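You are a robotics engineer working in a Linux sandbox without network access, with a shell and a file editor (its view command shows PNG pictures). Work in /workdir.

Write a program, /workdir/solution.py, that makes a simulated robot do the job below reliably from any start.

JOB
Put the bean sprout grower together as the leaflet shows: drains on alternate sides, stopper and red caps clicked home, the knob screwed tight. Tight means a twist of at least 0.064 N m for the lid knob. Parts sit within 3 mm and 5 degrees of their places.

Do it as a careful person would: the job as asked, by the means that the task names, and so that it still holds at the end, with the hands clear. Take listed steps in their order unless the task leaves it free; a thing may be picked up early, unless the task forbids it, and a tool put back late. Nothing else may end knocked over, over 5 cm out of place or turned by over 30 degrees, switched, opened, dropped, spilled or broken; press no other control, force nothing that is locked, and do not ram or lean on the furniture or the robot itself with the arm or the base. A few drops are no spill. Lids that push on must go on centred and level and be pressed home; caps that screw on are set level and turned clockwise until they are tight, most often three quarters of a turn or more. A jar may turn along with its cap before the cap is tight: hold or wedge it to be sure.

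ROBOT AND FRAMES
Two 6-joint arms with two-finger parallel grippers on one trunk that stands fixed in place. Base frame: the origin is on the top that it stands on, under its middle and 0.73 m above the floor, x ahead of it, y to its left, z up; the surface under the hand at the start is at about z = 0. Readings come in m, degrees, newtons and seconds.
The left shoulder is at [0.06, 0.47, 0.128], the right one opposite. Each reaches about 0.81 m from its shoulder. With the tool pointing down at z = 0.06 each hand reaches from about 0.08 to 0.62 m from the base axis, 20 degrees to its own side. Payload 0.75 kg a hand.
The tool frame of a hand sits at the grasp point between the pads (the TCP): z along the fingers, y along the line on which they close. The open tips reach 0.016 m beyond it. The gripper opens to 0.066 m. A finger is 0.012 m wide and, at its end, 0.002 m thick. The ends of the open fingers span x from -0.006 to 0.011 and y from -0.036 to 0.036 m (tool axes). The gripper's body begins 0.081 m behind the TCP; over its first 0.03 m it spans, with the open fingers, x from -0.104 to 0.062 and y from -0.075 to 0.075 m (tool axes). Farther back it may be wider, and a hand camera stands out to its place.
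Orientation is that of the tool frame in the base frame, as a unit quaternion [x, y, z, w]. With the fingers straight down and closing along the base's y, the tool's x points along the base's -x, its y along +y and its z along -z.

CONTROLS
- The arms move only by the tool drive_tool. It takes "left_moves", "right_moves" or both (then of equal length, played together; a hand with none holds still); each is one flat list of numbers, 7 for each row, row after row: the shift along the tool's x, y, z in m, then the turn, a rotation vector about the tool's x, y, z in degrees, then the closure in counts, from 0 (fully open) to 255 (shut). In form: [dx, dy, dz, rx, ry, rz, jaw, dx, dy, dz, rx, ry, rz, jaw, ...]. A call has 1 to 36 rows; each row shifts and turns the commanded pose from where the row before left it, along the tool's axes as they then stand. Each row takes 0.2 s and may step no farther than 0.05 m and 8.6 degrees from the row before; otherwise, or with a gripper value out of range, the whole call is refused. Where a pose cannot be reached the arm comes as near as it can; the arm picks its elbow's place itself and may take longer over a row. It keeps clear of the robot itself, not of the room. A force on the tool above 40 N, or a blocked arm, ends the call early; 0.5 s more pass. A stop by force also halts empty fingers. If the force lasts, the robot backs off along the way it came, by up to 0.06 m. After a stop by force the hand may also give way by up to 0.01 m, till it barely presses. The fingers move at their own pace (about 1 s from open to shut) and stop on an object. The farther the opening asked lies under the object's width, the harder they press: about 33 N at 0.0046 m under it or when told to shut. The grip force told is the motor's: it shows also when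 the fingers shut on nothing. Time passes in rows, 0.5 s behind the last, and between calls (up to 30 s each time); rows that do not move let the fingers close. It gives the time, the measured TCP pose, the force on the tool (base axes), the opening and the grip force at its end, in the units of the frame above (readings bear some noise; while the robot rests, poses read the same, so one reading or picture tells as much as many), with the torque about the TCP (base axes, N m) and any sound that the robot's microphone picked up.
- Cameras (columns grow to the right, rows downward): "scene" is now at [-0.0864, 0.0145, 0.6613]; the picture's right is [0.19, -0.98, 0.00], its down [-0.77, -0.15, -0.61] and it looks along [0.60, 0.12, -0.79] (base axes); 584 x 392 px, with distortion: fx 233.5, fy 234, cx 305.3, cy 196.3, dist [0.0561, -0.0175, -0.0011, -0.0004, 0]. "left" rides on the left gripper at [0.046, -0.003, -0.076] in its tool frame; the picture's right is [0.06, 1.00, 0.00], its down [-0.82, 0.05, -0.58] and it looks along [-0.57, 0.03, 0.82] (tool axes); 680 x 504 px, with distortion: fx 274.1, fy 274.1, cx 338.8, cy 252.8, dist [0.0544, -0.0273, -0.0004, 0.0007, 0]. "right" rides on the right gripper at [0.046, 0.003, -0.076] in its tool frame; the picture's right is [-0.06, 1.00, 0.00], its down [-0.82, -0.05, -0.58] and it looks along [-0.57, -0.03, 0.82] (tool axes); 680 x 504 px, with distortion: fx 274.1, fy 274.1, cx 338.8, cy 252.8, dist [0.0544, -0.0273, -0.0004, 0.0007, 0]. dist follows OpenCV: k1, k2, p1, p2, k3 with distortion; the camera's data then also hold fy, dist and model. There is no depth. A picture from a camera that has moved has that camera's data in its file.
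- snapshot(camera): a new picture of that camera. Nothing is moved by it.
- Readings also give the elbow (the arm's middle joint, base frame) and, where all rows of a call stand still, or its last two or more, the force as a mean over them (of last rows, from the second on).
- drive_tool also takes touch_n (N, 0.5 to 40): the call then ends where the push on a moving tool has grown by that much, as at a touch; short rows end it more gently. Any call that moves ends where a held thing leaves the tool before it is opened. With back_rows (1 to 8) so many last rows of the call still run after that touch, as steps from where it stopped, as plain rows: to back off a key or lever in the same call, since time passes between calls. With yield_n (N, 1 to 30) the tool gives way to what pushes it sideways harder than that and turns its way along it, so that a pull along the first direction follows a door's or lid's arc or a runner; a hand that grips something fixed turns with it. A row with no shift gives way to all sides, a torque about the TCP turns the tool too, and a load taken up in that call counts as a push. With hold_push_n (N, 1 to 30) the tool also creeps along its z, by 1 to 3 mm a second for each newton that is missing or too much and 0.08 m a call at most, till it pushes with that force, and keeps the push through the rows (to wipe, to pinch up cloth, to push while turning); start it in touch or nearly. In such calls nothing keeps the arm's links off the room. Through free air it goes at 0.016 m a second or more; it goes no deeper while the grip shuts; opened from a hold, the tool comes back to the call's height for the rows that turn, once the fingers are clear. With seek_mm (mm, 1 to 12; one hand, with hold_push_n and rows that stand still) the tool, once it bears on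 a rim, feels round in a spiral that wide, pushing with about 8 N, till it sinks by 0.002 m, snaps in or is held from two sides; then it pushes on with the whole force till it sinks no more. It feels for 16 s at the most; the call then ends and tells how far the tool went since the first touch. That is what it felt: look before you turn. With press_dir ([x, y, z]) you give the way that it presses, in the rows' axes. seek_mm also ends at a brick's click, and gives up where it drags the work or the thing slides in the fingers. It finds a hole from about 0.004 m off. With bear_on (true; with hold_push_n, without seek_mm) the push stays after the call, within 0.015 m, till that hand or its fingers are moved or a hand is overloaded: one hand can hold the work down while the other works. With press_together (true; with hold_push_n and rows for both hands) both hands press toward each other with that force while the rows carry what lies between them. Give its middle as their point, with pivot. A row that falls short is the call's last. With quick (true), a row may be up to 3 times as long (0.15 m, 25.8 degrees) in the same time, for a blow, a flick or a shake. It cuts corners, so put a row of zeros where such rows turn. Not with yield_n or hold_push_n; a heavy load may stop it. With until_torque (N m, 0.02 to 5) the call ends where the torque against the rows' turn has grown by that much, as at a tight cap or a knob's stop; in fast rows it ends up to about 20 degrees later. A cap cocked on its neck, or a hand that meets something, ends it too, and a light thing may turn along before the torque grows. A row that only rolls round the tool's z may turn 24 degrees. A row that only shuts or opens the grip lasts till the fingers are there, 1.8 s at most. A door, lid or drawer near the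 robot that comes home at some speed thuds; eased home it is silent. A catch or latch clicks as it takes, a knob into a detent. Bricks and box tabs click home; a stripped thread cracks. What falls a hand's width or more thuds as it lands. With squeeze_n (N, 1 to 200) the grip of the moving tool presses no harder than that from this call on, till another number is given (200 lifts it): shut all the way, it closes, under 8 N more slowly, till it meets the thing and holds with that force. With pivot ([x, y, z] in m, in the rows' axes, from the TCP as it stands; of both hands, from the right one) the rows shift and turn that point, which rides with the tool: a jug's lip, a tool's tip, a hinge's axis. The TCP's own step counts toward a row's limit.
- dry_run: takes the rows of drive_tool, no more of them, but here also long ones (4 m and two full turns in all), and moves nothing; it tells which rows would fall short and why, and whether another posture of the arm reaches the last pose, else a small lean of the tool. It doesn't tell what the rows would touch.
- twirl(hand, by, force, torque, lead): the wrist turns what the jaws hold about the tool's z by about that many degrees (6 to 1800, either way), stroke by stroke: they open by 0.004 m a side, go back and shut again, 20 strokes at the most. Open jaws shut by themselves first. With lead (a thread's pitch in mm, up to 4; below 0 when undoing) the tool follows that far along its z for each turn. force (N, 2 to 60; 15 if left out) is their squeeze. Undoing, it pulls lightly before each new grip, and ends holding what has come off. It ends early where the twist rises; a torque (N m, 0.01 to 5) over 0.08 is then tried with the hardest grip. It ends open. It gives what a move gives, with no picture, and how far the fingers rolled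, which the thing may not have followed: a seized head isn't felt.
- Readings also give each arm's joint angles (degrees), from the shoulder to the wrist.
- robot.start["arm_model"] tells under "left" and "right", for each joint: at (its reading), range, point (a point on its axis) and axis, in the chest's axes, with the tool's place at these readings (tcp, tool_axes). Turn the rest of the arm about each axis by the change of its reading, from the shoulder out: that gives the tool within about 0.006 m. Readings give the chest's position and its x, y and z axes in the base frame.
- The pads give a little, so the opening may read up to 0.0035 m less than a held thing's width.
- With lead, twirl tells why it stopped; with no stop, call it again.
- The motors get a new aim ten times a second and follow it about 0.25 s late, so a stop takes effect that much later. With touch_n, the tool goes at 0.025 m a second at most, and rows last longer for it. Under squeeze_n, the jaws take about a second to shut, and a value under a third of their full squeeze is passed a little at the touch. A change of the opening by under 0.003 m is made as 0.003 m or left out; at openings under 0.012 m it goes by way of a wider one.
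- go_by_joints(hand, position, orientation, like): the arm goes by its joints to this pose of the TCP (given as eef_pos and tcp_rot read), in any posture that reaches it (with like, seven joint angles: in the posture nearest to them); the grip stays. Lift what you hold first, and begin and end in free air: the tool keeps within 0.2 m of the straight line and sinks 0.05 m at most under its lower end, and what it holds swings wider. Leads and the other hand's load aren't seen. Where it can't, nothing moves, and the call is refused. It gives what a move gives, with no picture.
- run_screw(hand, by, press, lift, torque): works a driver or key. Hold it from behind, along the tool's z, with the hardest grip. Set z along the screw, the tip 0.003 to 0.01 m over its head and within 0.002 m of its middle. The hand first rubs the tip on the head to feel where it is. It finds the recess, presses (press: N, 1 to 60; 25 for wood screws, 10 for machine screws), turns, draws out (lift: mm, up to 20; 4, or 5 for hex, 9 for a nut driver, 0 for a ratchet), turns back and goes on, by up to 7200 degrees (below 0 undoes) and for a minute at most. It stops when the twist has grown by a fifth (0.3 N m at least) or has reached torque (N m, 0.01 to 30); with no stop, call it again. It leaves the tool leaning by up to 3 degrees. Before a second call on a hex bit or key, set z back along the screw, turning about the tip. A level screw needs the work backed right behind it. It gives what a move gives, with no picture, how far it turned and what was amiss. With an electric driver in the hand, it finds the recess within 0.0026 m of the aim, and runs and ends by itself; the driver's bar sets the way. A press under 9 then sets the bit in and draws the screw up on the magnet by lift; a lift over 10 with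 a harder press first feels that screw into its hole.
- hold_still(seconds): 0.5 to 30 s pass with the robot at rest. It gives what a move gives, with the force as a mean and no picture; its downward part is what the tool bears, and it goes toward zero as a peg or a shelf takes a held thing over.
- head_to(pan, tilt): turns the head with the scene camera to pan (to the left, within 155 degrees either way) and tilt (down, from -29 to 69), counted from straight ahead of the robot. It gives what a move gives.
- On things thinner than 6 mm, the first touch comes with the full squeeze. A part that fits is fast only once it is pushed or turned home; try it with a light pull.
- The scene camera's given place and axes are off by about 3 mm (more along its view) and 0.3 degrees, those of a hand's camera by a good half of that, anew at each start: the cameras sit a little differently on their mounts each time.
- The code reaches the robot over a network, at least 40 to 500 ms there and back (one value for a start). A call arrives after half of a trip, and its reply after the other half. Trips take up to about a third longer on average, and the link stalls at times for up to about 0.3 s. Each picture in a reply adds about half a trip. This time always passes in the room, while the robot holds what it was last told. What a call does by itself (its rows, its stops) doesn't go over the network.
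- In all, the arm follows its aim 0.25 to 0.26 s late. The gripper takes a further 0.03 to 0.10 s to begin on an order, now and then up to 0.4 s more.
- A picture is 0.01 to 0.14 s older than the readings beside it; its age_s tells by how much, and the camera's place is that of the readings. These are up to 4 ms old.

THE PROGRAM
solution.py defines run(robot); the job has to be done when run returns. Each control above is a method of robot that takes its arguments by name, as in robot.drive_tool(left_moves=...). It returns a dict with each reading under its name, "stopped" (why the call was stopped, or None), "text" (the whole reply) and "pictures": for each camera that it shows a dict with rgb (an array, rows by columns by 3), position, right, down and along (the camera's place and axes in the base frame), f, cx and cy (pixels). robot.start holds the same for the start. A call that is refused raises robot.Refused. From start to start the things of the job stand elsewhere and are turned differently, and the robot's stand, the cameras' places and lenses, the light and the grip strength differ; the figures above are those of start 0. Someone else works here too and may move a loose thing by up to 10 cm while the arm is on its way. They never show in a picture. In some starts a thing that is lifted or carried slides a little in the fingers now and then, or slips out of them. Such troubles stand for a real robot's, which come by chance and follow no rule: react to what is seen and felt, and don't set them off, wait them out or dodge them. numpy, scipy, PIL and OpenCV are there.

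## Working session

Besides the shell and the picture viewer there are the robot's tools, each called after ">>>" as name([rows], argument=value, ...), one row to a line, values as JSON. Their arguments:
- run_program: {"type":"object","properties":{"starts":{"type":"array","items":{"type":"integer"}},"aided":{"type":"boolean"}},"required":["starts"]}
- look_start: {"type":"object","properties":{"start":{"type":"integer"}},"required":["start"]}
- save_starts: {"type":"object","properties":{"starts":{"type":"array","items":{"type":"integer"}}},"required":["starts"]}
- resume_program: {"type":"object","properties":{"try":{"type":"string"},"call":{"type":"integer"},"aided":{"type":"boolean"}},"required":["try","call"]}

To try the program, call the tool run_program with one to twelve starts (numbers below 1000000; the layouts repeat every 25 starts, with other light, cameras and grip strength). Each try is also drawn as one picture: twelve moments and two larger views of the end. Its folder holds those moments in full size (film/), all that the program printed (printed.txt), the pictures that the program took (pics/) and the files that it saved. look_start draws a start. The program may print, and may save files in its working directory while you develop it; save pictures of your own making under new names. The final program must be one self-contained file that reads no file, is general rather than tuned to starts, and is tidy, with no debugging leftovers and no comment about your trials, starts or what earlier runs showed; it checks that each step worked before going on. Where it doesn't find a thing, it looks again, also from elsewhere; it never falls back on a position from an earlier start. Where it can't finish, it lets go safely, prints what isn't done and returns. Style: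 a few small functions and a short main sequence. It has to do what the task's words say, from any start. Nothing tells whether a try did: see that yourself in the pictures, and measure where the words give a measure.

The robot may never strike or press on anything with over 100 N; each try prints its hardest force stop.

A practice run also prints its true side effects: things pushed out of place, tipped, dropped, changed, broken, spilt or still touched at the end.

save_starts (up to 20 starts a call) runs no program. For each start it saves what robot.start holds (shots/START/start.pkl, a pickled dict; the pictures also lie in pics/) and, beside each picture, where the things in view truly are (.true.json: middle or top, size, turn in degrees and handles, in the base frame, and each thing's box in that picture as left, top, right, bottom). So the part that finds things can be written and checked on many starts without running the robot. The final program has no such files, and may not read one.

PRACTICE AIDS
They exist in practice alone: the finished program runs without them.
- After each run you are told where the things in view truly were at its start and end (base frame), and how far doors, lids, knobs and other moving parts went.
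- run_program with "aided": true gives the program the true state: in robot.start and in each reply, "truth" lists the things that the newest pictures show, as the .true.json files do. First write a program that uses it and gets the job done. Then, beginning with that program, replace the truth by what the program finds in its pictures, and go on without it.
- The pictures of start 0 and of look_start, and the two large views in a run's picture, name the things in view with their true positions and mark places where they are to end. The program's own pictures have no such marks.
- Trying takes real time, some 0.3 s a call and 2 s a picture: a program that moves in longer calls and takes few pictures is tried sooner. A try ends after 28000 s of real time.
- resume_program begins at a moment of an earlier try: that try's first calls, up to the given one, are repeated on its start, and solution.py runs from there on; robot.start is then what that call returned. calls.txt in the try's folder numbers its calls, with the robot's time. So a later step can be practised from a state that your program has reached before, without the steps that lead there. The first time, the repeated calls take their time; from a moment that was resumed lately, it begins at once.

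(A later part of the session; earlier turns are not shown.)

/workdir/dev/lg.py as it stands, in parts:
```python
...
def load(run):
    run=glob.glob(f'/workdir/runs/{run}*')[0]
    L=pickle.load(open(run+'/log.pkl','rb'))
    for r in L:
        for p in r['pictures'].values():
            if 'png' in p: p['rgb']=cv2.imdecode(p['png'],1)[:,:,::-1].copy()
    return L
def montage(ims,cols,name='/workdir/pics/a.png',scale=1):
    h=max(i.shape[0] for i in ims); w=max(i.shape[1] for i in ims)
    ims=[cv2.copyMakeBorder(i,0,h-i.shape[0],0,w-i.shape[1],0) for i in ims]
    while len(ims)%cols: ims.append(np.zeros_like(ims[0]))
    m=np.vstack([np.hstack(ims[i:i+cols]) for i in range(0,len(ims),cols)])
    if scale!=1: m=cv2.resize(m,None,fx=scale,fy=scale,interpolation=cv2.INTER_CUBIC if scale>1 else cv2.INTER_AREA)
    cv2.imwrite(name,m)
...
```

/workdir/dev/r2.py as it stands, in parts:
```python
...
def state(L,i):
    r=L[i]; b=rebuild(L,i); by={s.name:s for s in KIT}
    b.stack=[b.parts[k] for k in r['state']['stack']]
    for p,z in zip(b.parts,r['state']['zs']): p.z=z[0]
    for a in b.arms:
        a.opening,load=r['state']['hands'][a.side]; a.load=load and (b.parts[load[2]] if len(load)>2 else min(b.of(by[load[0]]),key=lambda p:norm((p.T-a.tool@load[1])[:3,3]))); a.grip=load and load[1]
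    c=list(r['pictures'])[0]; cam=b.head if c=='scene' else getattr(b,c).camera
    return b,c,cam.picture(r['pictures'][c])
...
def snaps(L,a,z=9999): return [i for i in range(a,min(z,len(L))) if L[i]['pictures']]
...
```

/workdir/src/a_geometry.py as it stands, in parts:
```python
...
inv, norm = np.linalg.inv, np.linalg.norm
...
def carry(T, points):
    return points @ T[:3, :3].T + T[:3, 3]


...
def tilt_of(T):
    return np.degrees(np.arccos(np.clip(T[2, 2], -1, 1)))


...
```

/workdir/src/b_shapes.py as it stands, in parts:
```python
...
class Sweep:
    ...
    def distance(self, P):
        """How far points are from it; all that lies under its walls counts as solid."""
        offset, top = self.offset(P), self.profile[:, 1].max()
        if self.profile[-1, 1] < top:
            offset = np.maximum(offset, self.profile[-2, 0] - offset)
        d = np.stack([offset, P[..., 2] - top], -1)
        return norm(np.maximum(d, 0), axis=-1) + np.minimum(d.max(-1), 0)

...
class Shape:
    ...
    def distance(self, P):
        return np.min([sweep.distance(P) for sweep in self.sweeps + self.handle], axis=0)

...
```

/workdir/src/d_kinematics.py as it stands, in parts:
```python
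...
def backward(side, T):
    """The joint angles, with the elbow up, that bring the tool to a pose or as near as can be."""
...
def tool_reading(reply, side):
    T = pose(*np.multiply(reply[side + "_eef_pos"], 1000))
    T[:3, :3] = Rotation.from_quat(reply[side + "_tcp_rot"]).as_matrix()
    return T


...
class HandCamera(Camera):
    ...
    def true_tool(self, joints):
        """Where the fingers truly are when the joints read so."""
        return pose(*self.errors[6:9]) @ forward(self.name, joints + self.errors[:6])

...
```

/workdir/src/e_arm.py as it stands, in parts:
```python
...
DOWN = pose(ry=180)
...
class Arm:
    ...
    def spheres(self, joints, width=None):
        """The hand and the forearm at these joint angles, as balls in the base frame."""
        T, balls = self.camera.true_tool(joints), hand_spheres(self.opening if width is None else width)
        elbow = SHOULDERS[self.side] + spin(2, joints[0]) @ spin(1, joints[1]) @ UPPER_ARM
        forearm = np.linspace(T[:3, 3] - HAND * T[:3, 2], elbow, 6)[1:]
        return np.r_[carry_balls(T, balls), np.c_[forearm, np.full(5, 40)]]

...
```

>>> run_program(starts=[217,218,224,207,205,208,214,200,219,210], aided=true)

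```text
start 217: the program ran to its end; ended at 731 s after 443 calls; force stops 0; side effects: none; picture: runs/024_start217/film.png
truly, at the start (base frame, m): drip basin middle [0.307, -0.064, 0.028], turned -90.0 degrees; sprouting tray middle [0.138, 0.045, 0.022], turned -71.0 degrees; seed mesh middle [0.219, -0.235, 0.012], turned -89.0 degrees; sprouting tray middle [0.165, 0.294, 0.022], turned -83.0 degrees; seed mesh middle [0.252, -0.414, 0.012], turned -87.0 degrees; sprouting tray middle [0.324, 0.121, 0.022], turned -96.0 degrees; seed mesh middle [0.417, -0.213, 0.012], turned -94.0 degrees; watering tray middle [0.386, 0.277, 0.022], turned -87.0 degrees; grower lid middle [0.458, -0.384, 0.018], turned -49.0 degrees; basin stopper middle [0.489, 0.049, 0.017], turned -75.0 degrees; siphon cap middle [0.423, 0.051, 0.012], turned -98.0 degrees; siphon cap middle [0.438, -0.002, 0.012], turned -114.0 degrees; siphon cap middle [0.409, -0.125, 0.012], turned -93.0 degrees; siphon cap middle [0.322, -0.24, 0.012], turned -88.0 degrees; lid knob middle [0.46, -0.049, 0.013], turned -78.0 degrees; mung bean tin middle [0.342, 0.46, 0.067], turned -90.0 degrees
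truly, at the end (base frame, m): drip basin middle [0.205, -0.02, 0.028], turned -88.0 degrees; sprouting tray middle [0.205, -0.02, 0.071], turned -88.0 degrees; sprouting tray middle [0.205, -0.019, 0.147], turned -89.0 degrees; sprouting tray middle [0.205, -0.02, 0.109], turned 91.0 degrees; watering tray middle [0.206, -0.019, 0.185], turned 90.0 degrees; grower lid middle [0.205, -0.018, 0.219], turned -90.0 degrees; lid knob middle [0.205, -0.018, 0.238], turned -77.0 degrees; mung bean tin middle [0.342, 0.46, 0.067], turned -90.0 degrees; rinsing jug middle [0.351, -0.56, 0.06], turned -90.0 degrees
The grower is put together.

start 218: the program ran to its end; ended at 694 s after 413 calls; force stops 0; side effects: none; picture: runs/024_start218/film.png
truly, at the start (base frame, m): drip basin middle [0.306, 0.018, 0.028], turned -90.0 degrees; sprouting tray middle [0.124, 0.153, 0.022], turned -70.0 degrees; seed mesh middle [0.151, -0.047, 0.012], turned -92.0 degrees; sprouting tray middle [0.243, 0.326, 0.022], turned -103.0 degrees; seed mesh middle [0.206, -0.24, 0.012], turned -107.0 degrees; sprouting tray middle [0.403, 0.181, 0.022], turned -89.0 degrees; seed mesh middle [0.367, -0.164, 0.012], turned -83.0 degrees; watering tray middle [0.408, 0.363, 0.022], turned -95.0 degrees; grower lid middle [0.409, -0.357, 0.018], turned -103.0 degrees; basin stopper middle [0.453, 0.083, 0.017], turned -86.0 degrees; siphon cap middle [0.309, 0.158, 0.012], turned -97.0 degrees; siphon cap middle [0.405, 0.076, 0.012], turned -107.0 degrees; siphon cap middle [0.404, -0.005, 0.012], turned -62.0 degrees; siphon cap middle [0.435, -0.045, 0.012], turned -76.0 degrees; lid knob middle [0.452, 0.003, 0.013], turned -77.0 degrees; sprout grower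 leaflet middle [0.626, -0.063, 0.133], turned -98.0 degrees
truly, at the end (base frame, m): drip basin middle [0.21, -0.014, 0.028], turned -89.0 degrees; sprouting tray middle [0.21, -0.013, 0.071], turned -89.0 degrees; sprouting tray middle [0.21, -0.012, 0.147], turned -90.0 degrees; sprouting tray middle [0.21, -0.013, 0.109], turned 91.0 degrees; watering tray middle [0.21, -0.012, 0.185], turned 90.0 degrees; grower lid middle [0.21, -0.011, 0.219], turned -90.0 degrees; lid knob middle [0.21, -0.011, 0.238], turned -100.0 degrees; mung bean tin middle [0.342, 0.51, 0.067], turned -90.0 degrees; rinsing jug middle [0.351, -0.51, 0.06], turned -90.0 degrees
The grower is put together.

start 224: the program ran to its end; ended at 876 s after 483 calls; force stops 0; side effects: none; picture: runs/024_start224/film.png
truly, at the start (base frame, m): drip basin middle [0.3, -0.006, 0.028], turned -94.0 degrees; sprouting tray middle [0.252, 0.166, 0.022], turned -77.0 degrees; seed mesh middle [0.126, -0.087, 0.012], turned -107.0 degrees; sprouting tray middle [0.254, 0.341, 0.022], turned -96.0 degrees; seed mesh middle [0.185, -0.289, 0.012], turned -69.0 degrees; sprouting tray middle [0.414, 0.188, 0.022], turned -91.0 degrees; seed mesh middle [0.356, -0.162, 0.012], turned -81.0 degrees; watering tray middle [0.417, 0.37, 0.022], turned -93.0 degrees; grower lid middle [0.484, -0.326, 0.018], turned -106.0 degrees; basin stopper middle [0.476, 0.063, 0.017], turned -72.0 degrees; siphon cap middle [0.423, 0.061, 0.012], turned -71.0 degrees; siphon cap middle [0.398, 0.022, 0.012], turned -97.0 degrees; siphon cap middle [0.406, -0.053, 0.012], turned -78.0 degrees; siphon cap middle [0.468, -0.107, 0.012], turned -108.0 degrees; lid knob middle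 [0.472, 0.005, 0.013], turned -93.0 degrees; sprout grower leaflet middle [0.619, 0.055, 0.133], turned -93.0 degrees
truly, at the end (base frame, m): drip basin middle [0.209, -0.007, 0.028], turned -91.0 degrees; sprouting tray middle [0.209, -0.007, 0.071], turned -92.0 degrees; sprouting tray middle [0.209, -0.006, 0.147], turned -92.0 degrees; sprouting tray middle [0.209, -0.006, 0.109], turned 88.0 degrees; watering tray middle [0.208, -0.006, 0.185], turned 88.0 degrees; grower lid middle [0.208, -0.006, 0.219], turned -92.0 degrees; lid knob middle [0.208, -0.006, 0.238], turned -58.0 degrees; mung bean tin middle [0.342, 0.51, 0.067], turned -90.0 degrees; rinsing jug middle [0.351, -0.51, 0.06], turned -90.0 degrees
Giving up: the knob does not come tight. Not fitted: 1 x knob.

start 207: the program ran to its end; ended at 1024 s after 451 calls; force stops 0; side effects: none; picture: runs/024_start207/film.png
truly, at the start (base frame, m): drip basin middle [0.246, -0.066, 0.028], turned -91.0 degrees; sprouting tray middle [0.173, 0.113, 0.022], turned -103.0 degrees; seed mesh middle [0.239, -0.219, 0.012], turned -81.0 degrees; sprouting tray middle [0.23, 0.298, 0.022], turned -80.0 degrees; seed mesh middle [0.214, -0.397, 0.012], turned -66.0 degrees; sprouting tray middle [0.446, 0.126, 0.022], turned -89.0 degrees; seed mesh middle [0.422, -0.242, 0.012], turned -88.0 degrees; watering tray middle [0.458, 0.304, 0.022], turned -99.0 degrees; grower lid middle [0.407, -0.384, 0.018], turned -91.0 degrees; basin stopper middle [0.497, -0.032, 0.017], turned -84.0 degrees; siphon cap middle [0.44, 0.001, 0.012], turned -77.0 degrees; siphon cap middle [0.449, -0.051, 0.012], turned -119.0 degrees; siphon cap middle [0.413, -0.044, 0.012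], turned -91.0 degrees; siphon cap middle [0.462, -0.096, 0.012], turned -85.0 degrees; lid knob middle [0.352, -0.053, 0.013], turned -66.0 degrees; mung bean tin middle [0.342, 0.46, 0.067], turned -90.0 degrees
truly, at the end (base frame, m): drip basin middle [0.207, -0.042, 0.028], turned -90.0 degrees; sprouting tray middle [0.207, -0.042, 0.071], turned -89.0 degrees; sprouting tray middle [0.208, -0.042, 0.109], turned 91.0 degrees; seed mesh middle [0.281, -0.343, 0.026], turned -135.0 degrees; sprouting tray middle [0.281, -0.343, 0.028], turned -135.0 degrees; seed mesh middle [0.208, -0.041, 0.107], turned 90.0 degrees; watering tray middle [0.46, 0.296, 0.022], turned -101.0 degrees; grower lid middle [0.408, -0.384, 0.018], turned -92.0 degrees; siphon cap middle [0.44, 0.001, 0.012], turned -77.0 degrees; siphon cap middle [0.255, -0.368, 0.024], turned 92.0 degrees; siphon cap middle [0.208, -0.006, 0.107], turned 97.0 degrees; lid knob middle [0.352, -0.053, 0.013], turned -66.0 degrees; mung bean tin middle [0.342, 0.46, 0.067], turned -90.0 degrees; rinsing jug middle [0.351, -0.56, 0.06], turned -90.0 degrees
Trying again: the stopper is not in the fingers.
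Trying again: the stack is not seen well.
Trying again: the stack is not seen well.
Trying again: the stack is not seen well.
Trying again: the stack is not seen well.
Trying again: the stack is not seen well.
Trying again: the stack is not seen well.
Giving up: the blue tray is not in its place. Not fitted: 1 x lid, 1 x blue tray, 1 x cap, 1 x knob.

start 205: the program ran to its end; ended at 762 s after 388 calls; force stops 0; side effects: none; picture: runs/024_start205/film.png
truly, at the start (base frame, m): drip basin middle [0.29, 0.005, 0.028], turned -92.0 degrees; sprouting tray middle [0.232, 0.164, 0.022], turned -79.0 degrees; seed mesh middle [0.251, -0.153, 0.012], turned -108.0 degrees; sprouting tray middle [0.263, 0.347, 0.022], turned -94.0 degrees; seed mesh middle [0.169, -0.314, 0.012], turned -87.0 degrees; sprouting tray middle [0.43, 0.186, 0.022], turned -87.0 degrees; seed mesh middle [0.452, -0.168, 0.012], turned -86.0 degrees; watering tray middle [0.484, 0.344, 0.022], turned -77.0 degrees; grower lid middle [0.413, -0.325, 0.018], turned -73.0 degrees; basin stopper middle [0.457, 0.059, 0.017], turned -103.0 degrees; siphon cap middle [0.405, 0.068, 0.012], turned -94.0 degrees; siphon cap middle [0.405, 0.012, 0.012], turned -79.0 degrees; siphon cap middle [0.347, -0.152, 0.012], turned -93.0 degrees; siphon cap middle [0.396, -0.029, 0.012], turned -73.0 degrees; lid knob middle [0.469, -0.013, 0.013], turned -93.0 degrees; mung bean tin middle [0.342, 0.51, 0.067], turned -90.0 degrees
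truly, at the end (base frame, m): drip basin middle [0.203, 0.015, 0.028], turned -90.0 degrees; sprouting tray middle [0.203, 0.015, 0.071], turned -90.0 degrees; sprouting tray middle [0.203, 0.014, 0.147], turned -92.0 degrees; sprouting tray middle [0.203, 0.015, 0.109], turned 89.0 degrees; watering tray middle [0.203, 0.014, 0.185], turned 88.0 degrees; grower lid middle [0.204, 0.014, 0.219], turned -92.0 degrees; lid knob middle [0.204, 0.014, 0.238], turned -124.0 degrees; mung bean tin middle [0.342, 0.51, 0.067], turned -90.0 degrees; rinsing jug middle [0.351, -0.51, 0.06], turned -90.0 degrees
The grower is put together.

start 208: the program ran to its end; ended at 898 s after 433 calls; force stops 1, the hardest at 40 N; side effects: gr tray is still touched; picture: runs/024_start208/film.png
truly, at the start (base frame, m): drip basin middle [0.257, 0.02, 0.028], turned -92.0 degrees; sprouting tray middle [0.229, 0.175, 0.022], turned -84.0 degrees; seed mesh middle [0.206, -0.157, 0.012], turned -62.0 degrees; sprouting tray middle [0.261, 0.354, 0.022], turned -95.0 degrees; seed mesh middle [0.216, -0.323, 0.012], turned -72.0 degrees; sprouting tray middle [0.437, 0.178, 0.022], turned -95.0 degrees; seed mesh middle [0.385, -0.148, 0.012], turned -94.0 degrees; watering tray middle [0.465, 0.352, 0.022], turned -110.0 degrees; grower lid middle [0.433, -0.333, 0.018], turned -90.0 degrees; basin stopper middle [0.509, 0.004, 0.017], turned -99.0 degrees; siphon cap middle [0.342, 0.131, 0.012], turned -73.0 degrees; siphon cap middle [0.365, -0.059, 0.012], turned -91.0 degrees; siphon cap middle [0.445, 0.044, 0.012], turned -81.0 degrees; siphon cap middle [0.482, -0.094, 0.012], turned -84.0 degrees; lid knob middle [0.359, -0.005, 0.013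], turned -85.0 degrees; mung bean tin middle [0.342, 0.51, 0.067], turned -90.0 degrees
truly, at the end (base frame, m): drip basin middle [0.21, 0.016, 0.028], turned -90.0 degrees; sprouting tray middle [0.328, 0.158, 0.062], turned -117.0 degrees; sprouting tray middle [0.368, 0.235, 0.062], turned -117.0 degrees; seed mesh middle [0.414, 0.328, 0.012], turned 63.0 degrees; sprouting tray middle [0.347, 0.194, 0.062], turned 63.0 degrees; seed mesh middle [0.351, 0.201, 0.06], turned -117.0 degrees; watering tray middle [0.244, 0.411, 0.327], turned -157.0 degrees; grower lid middle [0.433, -0.333, 0.018], turned -90.0 degrees; basin stopper middle [0.21, 0.016, 0.02], turned -37.0 degrees; siphon cap middle [0.346, 0.192, 0.026], turned -27.0 degrees; siphon cap middle [0.087, -0.107, 0.012], turned 63.0 degrees; lid knob middle [0.359, -0.005, 0.013], turned -85.0 degrees; mung bean tin middle [0.342, 0.51, 0.067], turned -90.0 degrees; rinsing jug middle [0.351, -0.51, 0.06], turned -90.0 degrees
Trying again: no hand can bring the cap to its place.
Trying again: the left arm has no clear way.
Trying again: the left arm has not got there.
Trying again: the cap is not to be seen.
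Trying again: the cap is not to be seen.
Trying again: the cap is not to be seen.
Giving up: the cap is not in its place. Not fitted: 1 x lid, 1 x cap, 1 x knob.

start 214: the program ran to its end; ended at 758 s after 454 calls; force stops 0; side effects: none; picture: runs/024_start214/film.png
truly, at the start (base frame, m): drip basin middle [0.258, -0.012, 0.028], turned -81.0 degrees; sprouting tray middle [0.204, 0.167, 0.022], turned -86.0 degrees; seed mesh middle [0.22, -0.172, 0.012], turned -103.0 degrees; sprouting tray middle [0.258, 0.351, 0.022], turned -105.0 degrees; seed mesh middle [0.239, -0.337, 0.012], turned -67.0 degrees; sprouting tray middle [0.378, 0.155, 0.022], turned -86.0 degrees; seed mesh middle [0.42, -0.148, 0.012], turned -88.0 degrees; watering tray middle [0.46, 0.363, 0.022], turned -100.0 degrees; grower lid middle [0.401, -0.312, 0.018], turned -90.0 degrees; basin stopper middle [0.449, 0.049, 0.017], turned -93.0 degrees; siphon cap middle [0.37, 0.041, 0.012], turned -89.0 degrees; siphon cap middle [0.409, 0.018, 0.012], turned -97.0 degrees; siphon cap middle [0.395, -0.045, 0.012], turned -109.0 degrees; siphon cap middle [0.452, -0.06, 0.012], turned -90.0 degrees; lid knob middle [0.462, -0.021, 0.013], turned -91.0 degrees; sprout grower leaflet middle [0.65, -0.049, 0.133], turned -75.0 degrees
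truly, at the end (base frame, m): drip basin middle [0.21, -0.01, 0.028], turned -79.0 degrees; sprouting tray middle [0.21, -0.009, 0.071], turned -79.0 degrees; sprouting tray middle [0.21, -0.008, 0.147], turned -79.0 degrees; sprouting tray middle [0.21, -0.008, 0.109], turned 101.0 degrees; watering tray middle [0.21, -0.007, 0.185], turned 101.0 degrees; grower lid middle [0.21, -0.007, 0.219], turned -79.0 degrees; lid knob middle [0.21, -0.007, 0.238], turned -6.0 degrees; mung bean tin middle [0.342, 0.51, 0.067], turned -90.0 degrees; rinsing jug middle [0.351, -0.51, 0.06], turned -90.0 degrees
The grower is put together.

start 200: the program ran to its end; ended at 825 s after 400 calls; force stops 0; side effects: none; picture: runs/024_start200/film.png
truly, at the start (base frame, m): drip basin middle [0.264, -0.008, 0.028], turned -86.0 degrees; sprouting tray middle [0.189, 0.164, 0.022], turned -70.0 degrees; seed mesh middle [0.253, -0.172, 0.012], turned -84.0 degrees; sprouting tray middle [0.236, 0.35, 0.022], turned -78.0 degrees; seed mesh middle [0.215, -0.328, 0.012], turned -100.0 degrees; sprouting tray middle [0.481, 0.169, 0.022], turned -84.0 degrees; seed mesh middle [0.449, -0.164, 0.012], turned -96.0 degrees; watering tray middle [0.478, 0.35, 0.022], turned -109.0 degrees; grower lid middle [0.432, -0.32, 0.018], turned -100.0 degrees; basin stopper middle [0.355, 0.094, 0.017], turned -95.0 degrees; siphon cap middle [0.415, -0.072, 0.012], turned -76.0 degrees; siphon cap middle [0.362, -0.028, 0.012], turned -97.0 degrees; siphon cap middle [0.419, -0.015, 0.012], turned -110.0 degrees; siphon cap middle [0.438, 0.061, 0.012], turned -103.0 degrees; lid knob middle [0.517, 0.019, 0.013], turned -87.0 degrees; mung bean tin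 middle [0.342, 0.51, 0.067], turned -90.0 degrees
truly, at the end (base frame, m): drip basin middle [0.207, -0.014, 0.028], turned -89.0 degrees; sprouting tray middle [0.207, -0.014, 0.071], turned -89.0 degrees; sprouting tray middle [0.207, -0.012, 0.147], turned -89.0 degrees; sprouting tray middle [0.207, -0.013, 0.109], turned 91.0 degrees; watering tray middle [0.207, -0.012, 0.185], turned 91.0 degrees; grower lid middle [0.207, -0.011, 0.219], turned -89.0 degrees; lid knob middle [0.207, -0.011, 0.238], turned 5.0 degrees; mung bean tin middle [0.342, 0.51, 0.067], turned -90.0 degrees; rinsing jug middle [0.351, -0.51, 0.06], turned -90.0 degrees
The grower is put together.

start 219: the program ran to its end; ended at 735 s after 404 calls; force stops 0; side effects: none; picture: runs/024_start219/film.png
truly, at the start (base frame, m): drip basin middle [0.275, -0.055, 0.028], turned -98.0 degrees; sprouting tray middle [0.203, 0.124, 0.022], turned -76.0 degrees; seed mesh middle [0.229, -0.229, 0.012], turned -92.0 degrees; sprouting tray middle [0.201, 0.312, 0.022], turned -75.0 degrees; seed mesh middle [0.248, -0.377, 0.012], turned -83.0 degrees; sprouting tray middle [0.388, 0.106, 0.022], turned -92.0 degrees; seed mesh middle [0.382, -0.238, 0.012], turned -88.0 degrees; watering tray middle [0.383, 0.279, 0.022], turned -105.0 degrees; grower lid middle [0.463, -0.412, 0.018], turned -99.0 degrees; basin stopper middle [0.491, 0.026, 0.017], turned -82.0 degrees; siphon cap middle [0.389, -0.007, 0.012], turned -92.0 degrees; siphon cap middle [0.403, -0.044, 0.012], turned -91.0 degrees; siphon cap middle [0.404, -0.128, 0.012], turned -62.0 degrees; siphon cap middle [0.447, -0.154, 0.012], turned -79.0 degrees; lid knob middle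 [0.454, -0.062, 0.013], turned -101.0 degrees; sprout grower leaflet middle [0.629, -0.014, 0.133], turned -89.0 degrees
truly, at the end (base frame, m): drip basin middle [0.204, -0.043, 0.028], turned -92.0 degrees; sprouting tray middle [0.204, -0.042, 0.071], turned -92.0 degrees; sprouting tray middle [0.205, -0.041, 0.147], turned -93.0 degrees; sprouting tray middle [0.204, -0.042, 0.109], turned 87.0 degrees; watering tray middle [0.205, -0.041, 0.185], turned 87.0 degrees; grower lid middle [0.205, -0.04, 0.219], turned -93.0 degrees; lid knob middle [0.205, -0.04, 0.238], turned -134.0 degrees; mung bean tin middle [0.342, 0.46, 0.067], turned -90.0 degrees; rinsing jug middle [0.351, -0.56, 0.06], turned -90.0 degrees
The grower is put together.

start 210: the program ran to its end; ended at 733 s after 412 calls; force stops 0; side effects: none; picture: runs/024_start210/film.png
truly, at the start (base frame, m): drip basin middle [0.279, -0.051, 0.028], turned -102.0 degrees; sprouting tray middle [0.204, 0.128, 0.022], turned -97.0 degrees; seed mesh middle [0.191, -0.223, 0.012], turned -80.0 degrees; sprouting tray middle [0.201, 0.291, 0.022], turned -99.0 degrees; seed mesh middle [0.237, -0.396, 0.012], turned -83.0 degrees; sprouting tray middle [0.388, 0.12, 0.022], turned -82.0 degrees; seed mesh middle [0.388, -0.235, 0.012], turned -116.0 degrees; watering tray middle [0.499, 0.29, 0.022], turned -110.0 degrees; grower lid middle [0.463, -0.405, 0.018], turned -73.0 degrees; basin stopper middle [0.482, 0.009, 0.017], turned -70.0 degrees; siphon cap middle [0.438, 0.018, 0.012], turned -92.0 degrees; siphon cap middle [0.418, -0.033, 0.012], turned -79.0 degrees; siphon cap middle [0.388, 0.004, 0.012], turned -100.0 degrees; siphon cap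 middle [0.409, -0.095, 0.012], turned -101.0 degrees; lid knob middle [0.475, -0.065, 0.013], turned -87.0 degrees; mung bean tin middle [0.342, 0.46, 0.067], turned -90.0 degrees
truly, at the end (base frame, m): drip basin middle [0.195, -0.038, 0.028], turned -104.0 degrees; sprouting tray middle [0.195, -0.039, 0.071], turned -104.0 degrees; sprouting tray middle [0.195, -0.039, 0.147], turned -105.0 degrees; sprouting tray middle [0.195, -0.039, 0.109], turned 75.0 degrees; watering tray middle [0.196, -0.039, 0.185], turned 74.0 degrees; grower lid middle [0.196, -0.039, 0.219], turned -106.0 degrees; lid knob middle [0.196, -0.039, 0.238], turned -57.0 degrees; mung bean tin middle [0.342, 0.46, 0.067], turned -90.0 degrees; rinsing jug middle [0.351, -0.56, 0.06], turned -90.0 degrees
The grower is put together.
```

```bash
cd /workdir/dev; for s in 224 217 210; do grep -E "twisted|tight" ../runs/024_start$s/notes.txt | sed 's/\(\.[0-9][0-9]\)[0-9]*/\1/g; s/  */ /g' | cut -c1-75 | tr '\n' ';'; echo; done; ./nt 024 207 "=====" 10 50 | cut -c1-3800; echo; ./nt 024 208 "TROUBLE" 1 30
```

```text
 twisted 271.61 28.5 [-0.11, 0.03, 0.02] <210 -8 242 yaw 10 tilt 1> <210 -7; twisted 559.03 28.5 [0.23, -0.05, 0.02] <210 -7 242 yaw 82 tilt 1> <210 -7; twisted 842.78 28.5 [0.12, -0.13, -0.01] <210 -7 239 yaw 158 tilt 0> <209 ; twisted 842.78 0.0 [-0.26, 0.02, 0.03] <209 -6 238 yaw -53 tilt 0> <209 -6; twisted 842.78 0.0 [0.17, -0.04, 0.03] <209 -5 238 yaw -55 tilt 0> <209 -5; twisted 842.78 0.0 [0.16, 0.01, 0.01] <208 -5 238 yaw -56 tilt 0> <208 -5 ; twisted 842.78 0.0 [-0.16, -0.01, 0.02] <207 -6 238 yaw -58 tilt 0> <207 -; twisted 842.78 0.0 [0.1, -0.1, -0.01] <208 -6 238 yaw -58 tilt 0> <208 -6 ; twisted 842.78 0.0 [-0.2, 0.1, 0.05] <208 -6 238 yaw -58 tilt 0> <208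 -6 2;
 twisted 135.67 28.8 [-0.08, -0.13, 0.05] <204 -17 241 yaw 150 tilt 0> <204; twisted 423.01 27.09 [-0.03, -0.18, 0.02] <204 -18 240 yaw -138 tilt 0> <2; twisted 706.40 27.3 [0.03, -0.23, 0.03] <205 -21 239 yaw -51 tilt 0> <205 ; twisted 989.68 28.9 [0.09, 0.07, 0.05] <205 -21 238 yaw 25 tilt 0> <205 -2; twisted 1086.56 27.40 [0.14, 0.07, -0.02] <204 -21 238 yaw -77 tilt 0> <20; tight 1.03 [0.17, -0.04, 0.04] <206 -19 238 yaw -77 tilt 0>;
 twisted 295.36 28.40 [0.11, -0.13, 0.01] <194 -42 241 yaw 9 tilt 1> <194 -; twisted 582.74 28.40 [0.04, -0.08, 0.02] <194 -41 241 yaw 80 tilt 1> <194 ; twisted 866.22 28.8 [-0.19, -0.14, 0.03] <195 -41 239 yaw 155 tilt 0> <195; twisted 1083.83 28.40 [0.18, -0.02, -0.11] <195 -42 239 yaw -55 tilt 1> <1; tight 1.80 [0.16, 0.04, 0.0] <196 -39 238 yaw -57 tilt 0>;
===== cap 254;plan 21.0 right [454.1 -50.4 0. 0 0 -90.] grip -75.0 4.9 place -105.0; travel right 45 cost 0.0 0.0; find cap [2.1 -0.9 0 0.0 -0.1 -0.] sh 1.0 n 70; at grip [-1.0 -0.2 3.7 0 -0.2 -0.0]; closed 16.7; travel right 23 cost 0.0 0.0; find cap [0.2 -1.0 0.9 -0.4 0.2 -0.] sh 0.9 n 56; find green tray [-0.8 -0.7 -0.5 0.4 0 -0.1] sh 0.9 n 120; find green tray [0.2 0 -0.6 0.1 0.1 0.0] sh 0.9 n 110; aim [1.5 1.3 0.0 0 0.3 0.0] gap 7.3; aim [-1.3 -2.9 0 -0.6 0.9 0.1] gap 6.9; aim [-0.8 0.5 0 0.2 0.8 0.0] gap 7.1; aim [0.2 -0.6 0 0.1 0.3 0.0] gap 7.3; aim [0.2 0.2 0. 0.4 0.4 0.1] gap 7.4; landing [0.2 0.2 0. 0.4 0.4 0.1] <208 -78 169 yaw 137 tilt 0> <208 -41 147 yaw -90 tilt 0>; sunk [0.3 0.6 1.2 -0.3 0.0 0.0]; push [0 -0.3 1.0 -0.7 0.0 0.0] [-0.9, -0.4, 6.3]; push [0 -0.2 0.8 -0.8 0.2 0.1] [0.2, -0.5, 15.3]; push [-0.1 -0.5 0.6 -1.4 0.2 0.1] [-0.3, -1.9, 18.7]; # 284 drive_tool None ['heard: snap']; push [0.2 -0.1 -0.3 -1.5 0.2 0.1] [-1.8, -6.0, 21.0];===== blue tray 288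;plan 20.0 left [461.0 306.0 0. 0 0 -98.5] grip 90.0 0.0 place 180.0; travel right 8 cost 0.0 0.0; look left 1.0; travel left 19 cost 0.0 0.0; find blue tray [0.9 -0.4 0.5 0 0.2 -0.0] sh 0.9 n 149; pipe marks {0: 104, 90: 9, 180: 10, 270: 11};plan 20.0 left [460.4 305.2 0.5 0.1 0.2 -98.5] grip 90.0 0.0 place 180.0; travel left 8 cost 0.0 0.0; find blue tray [0.1 -0.1 0.6 0 0 -0.1] sh 0.9 n 144; at grip [0.4 -1.1 -1.0 0 0.0 0.4]; closed 2.2; travel left 23 cost 0.0 0.0; look right 1.8; travel right 6 cost 0.0 0.0; # 299 drive_tool None ['heard: thud']; find green tray [-1.1 8.2 0.2 0.3 0.1 -0.2] sh 0.3 n 52; stack search [17.3 -13.1 -0.6 -0.7 -0.9 -0.2] 0.4 53; travel right 6 cost 0.0 0.0; travel left 2 cost 0.0 0.0; look right 1.5; travel right 6 cost 0.0 0.0; find green tray [-0.9 -8.6 1.0 -0.2 0.7 0.1] sh 0.4 n 62; stack search [16.1 -8.5 0.0 -0.3 0.3 0.2] 0.4 56; travel right 6 cost 0.0 0.0; travel left 2 cost 0.0 0.0; look right 1.6; travel right 6 cost 0.0 0.0;


 TROUBLE no hand can bring the cap to its place 293; travel left 18 cost 0.0 0.0; look left 1.5; travel left 8 cost 0.0 0.0; find blue tray [0.5 -1.8 1.4 0.0 0.1 0.4] sh 1.0 n 143; shift cap [85. -105. 0. 0. 0. -90.] 35.40354369878565;plan 22.0 right [483.1 -93.8 0. 0. 0. -90.] grip -120.0 10.0 place 150.0; travel left 8 cost 0.0 0.0; travel right 15 cost 0.0 0.0; find cap [0.2 -2.3 -0.2 -0.1 0. -0.] sh 0.9 n 67; at grip [-1.6 -1.5 1.5 0.1 0.0 -0.1]; closed 16.6; travel right 40 cost 0.0 0.0;plan 21.9 left [85.7 -106.3 0. 0. 0. 59.9] grip 135.0 4.9 place 45.0; travel right 21 cost 0.0 0.0; travel left 18 cost 33.1 16.0; TROUBLE the left arm has no clear way 312; look left 1.5; travel left 8 cost 0.0 0.0; find blue tray [0.4 0 0.7 0.1 0.2 -0.0] sh 1.0 n 143;plan 21.9 left [85.7 -106.3 0. 0. 0. 59.9] grip 135.0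 4.9 place 45.0; travel left 15 cost 13.7 6.8; # 315 drive_tool stopped in row 13 (left hand): the force on the tool passed its limit at 40 N (the readings are from after the stop); the commanded pose is now the measured one ['stopped; TROUBLE the left arm has not got there 315; travel left 17 cost 0.1 0.1; look left 1.4; travel left 8 cost 0.0 0.0; find blue tray [-1.4 -1.3 0.1 0 0 -0.3] sh 0.0 n 2; stack search [-10.3 -157.0 1.9 -0.4 0.3 -2.3] 0.2 30;plan 21.9 left [85.7 -106.3 0. 0. 0. 59.9] grip 135.0 4.9 place 45.0;
```

```bash
cd /workdir/dev; python3 stops.py 024 2 208; cat > s7.py <<'E'
from r2 import *
L=load('024_start208'); b,c,pic=state(L,snaps(L,313)[0]); arm=b.left
j=backward('left',tool_reading(L[315],'left')); B=arm.spheres(j)
g=np.min([p.shape.distance(carry(inv(p.T),B[:,:3]))-B[:,3] for p in b.stack],axis=0)
for x,a in zip(B,g):
    if a<40: print(x.round(),round(a))
print(L[315]['text'][:400])
L=load('024_start224'); a=[i for i,r in enumerate(L) if r['kw'].get('until_torque')][0]
b=state(L,snaps(L,a-25,a)[-1])[0]; side='left' if 'left_moves' in L[a]['kw'] else 'right'; arm=getattr(b,side)
for r in L[a-8:a+32]:
    if side+'_eef_pos' in r:
        T=arm.camera.true_tool(backward(side,tool_reading(r,side))); print(r['n'],T[:3,3].round(0),round(tilt_of(T@DOWN),1),round(r[side+'_grip_width']*1e3),'T' if r['kw'].get('until_torque') else '',end='; ')
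L=load('024_start207'); ims=[]
for r in L[283:290]:
    if 'right_eef_pos' in r: print('\n',r['n'],r['right_eef_pos'],r['right_grip_width'],r['right_finger_force'],r['right_contact_force'],r['kw'].get('right_moves',[0]*7)[6],end='')
for i in snaps(L,260,283)[-2:]: ims.append(L[i]['pictures']['right']['rgb'][:,:,::-1])
montage(ims,2)
E
python3 s7.py
```

```text
208 315 ['===== cap 293'] ['travel left', 'find blue', 'plan 21.944984169285867', 'travel left'] left rows 15 row 13 load None from [179  65 349] at [142 -43 215] j [-76  28  52 -10  91  65] F [  3 -10   8] other [ 271 -346  293]
[121. -21. 197.   6.] 20
[120. -17. 210.  10.] 17
[119. -10. 234.  17.] 20
[120.  -3. 261.  26.] 33
[160. -74. 202.   6.] 24
[163. -74. 216.  10.] 21
[167. -74. 240.  17.] 26
[171. -72. 268.  26.] 39
time_s: 656.0
left_eef_pos: [0.1425, -0.043, 0.2151]
left_tcp_rot: [0.942, 0.317, -0.098, 0.056]
left_contact_force: [2.7, -9.9, 7.5]
left_ft_torque: [-0.19, -0.25, 0.05]
left_grip_width: 0.0644
left_finger_force: 0.0
left_joint angles: [76.8, 28.7, 0.0, 52.3, 10.6, 91.4, -65.1]
left_elbow: [0.105, 0.2789, 0.3629]
right_eef_pos: [0.2718, -0.3468, 0.2933]
right_tcp_rot: [-0.388, 0.921, 0.02, 0.014]
407 [207. -10. 258.] 20.7 28 ; 408 [207.  -9. 258.] 20.7 28 ; 409 [207.  -8. 258.] 21.0 38 ; 410 [212.  -6. 259.] 0.9 38 ; 411 [209.  -9. 259.] 0.3 38 ; 412 [209.  -9. 260.] 0.3 28 ; 413 [209.  -9. 260.] 0.3 28 ; 414 [209.  -9. 259.] 0.4 28 ; 415 [207. -10. 260.] 0.5 28 T; 416 [208.  -9. 264.] 0.9 28 ; 417 [208.  -7. 264.] 1.5 38 ; 418 [208.  -7. 259.] 0.7 38 ; 419 [208.  -8. 259.] 0.7 38 ; 420 [208.  -8. 259.] 0.6 28 ; 421 [208.  -8. 259.] 1.1 28 ; 422 [207.  -9. 261.] 1.2 28 T; 423 [207.  -9. 266.] 1.6 28 ; 424 [206.  -8. 267.] 2.0 38 ; 425 [207.  -7. 262.] 1.7 38 ; 426 [207.  -7. 262.] 1.7 38 ; 427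 [208.  -7. 262.] 1.8 28 ; 428 [207.  -8. 262.] 2.6 28 ; 429 [208.  -9. 262.] 2.1 28 T; 430 [206.  -9. 261.] 1.9 28 T; 431 [206.  -8. 262.] 2.0 28 ; 432 [207.  -8. 262.] 2.2 38 ; 433 [208.  -7. 265.] 2.7 38 ; 434 [208.  -7. 264.] 2.7 38 ; 435 [208.  -8. 269.] 3.0 0 ; 436 [208.  -8. 268.] 4.0 0 ; 437 [208.  -9. 268.] 3.7 0 T; 438 [207. -10. 267.] 3.6 0 T; 439 [207. -10. 270.] 4.0 0 ; 440 [207.  -9. 270.] 4.1 38 ; 441 [207.  -8. 272.] 4.4 38 ; 442 [207.  -9. 272.] 4.3 38 ; 443 [207.  -9. 272.] 4.3 0 ; 444 [208.  -7. 268.] 4.1 0 ; 445 [207. -10. 268.] 4.3 0 T; 446 [207.  -9. 268.] 4.4 0 T; 
 283 [0.2101, -0.0781, 0.1532] 0.0167 33.0 [-0.3, -1.9, 18.7] 255.0
 284 [0.2097, -0.0784, 0.1522] 0.0167 32.9 [-1.8, -6.0, 21.0] 255.0
 285 [0.2096, -0.0784, 0.1522] 0.0167 33.1 [-0.4, -3.9, -2.0] 255.0
 286 [0.2098, -0.0784, 0.1523] 0.0222 0.1 [1.0, -0.4, 0.0] 144.11363636363635
 287 [0.2098, -0.0784, 0.1523] 0.0178 2.0 [0.0, -0.5, 1.3] 180.81818181818178
 288 [0.2092, -0.0782, 0.2025] 0.0178 1.9 [-0.4, 2.6, -6.7] 180.81818181818178
 289 [0.2675, -0.3482, 0.2909] 0.0178 1.8 [0.1, 1.4, -6.3] 180.81818181818178
```

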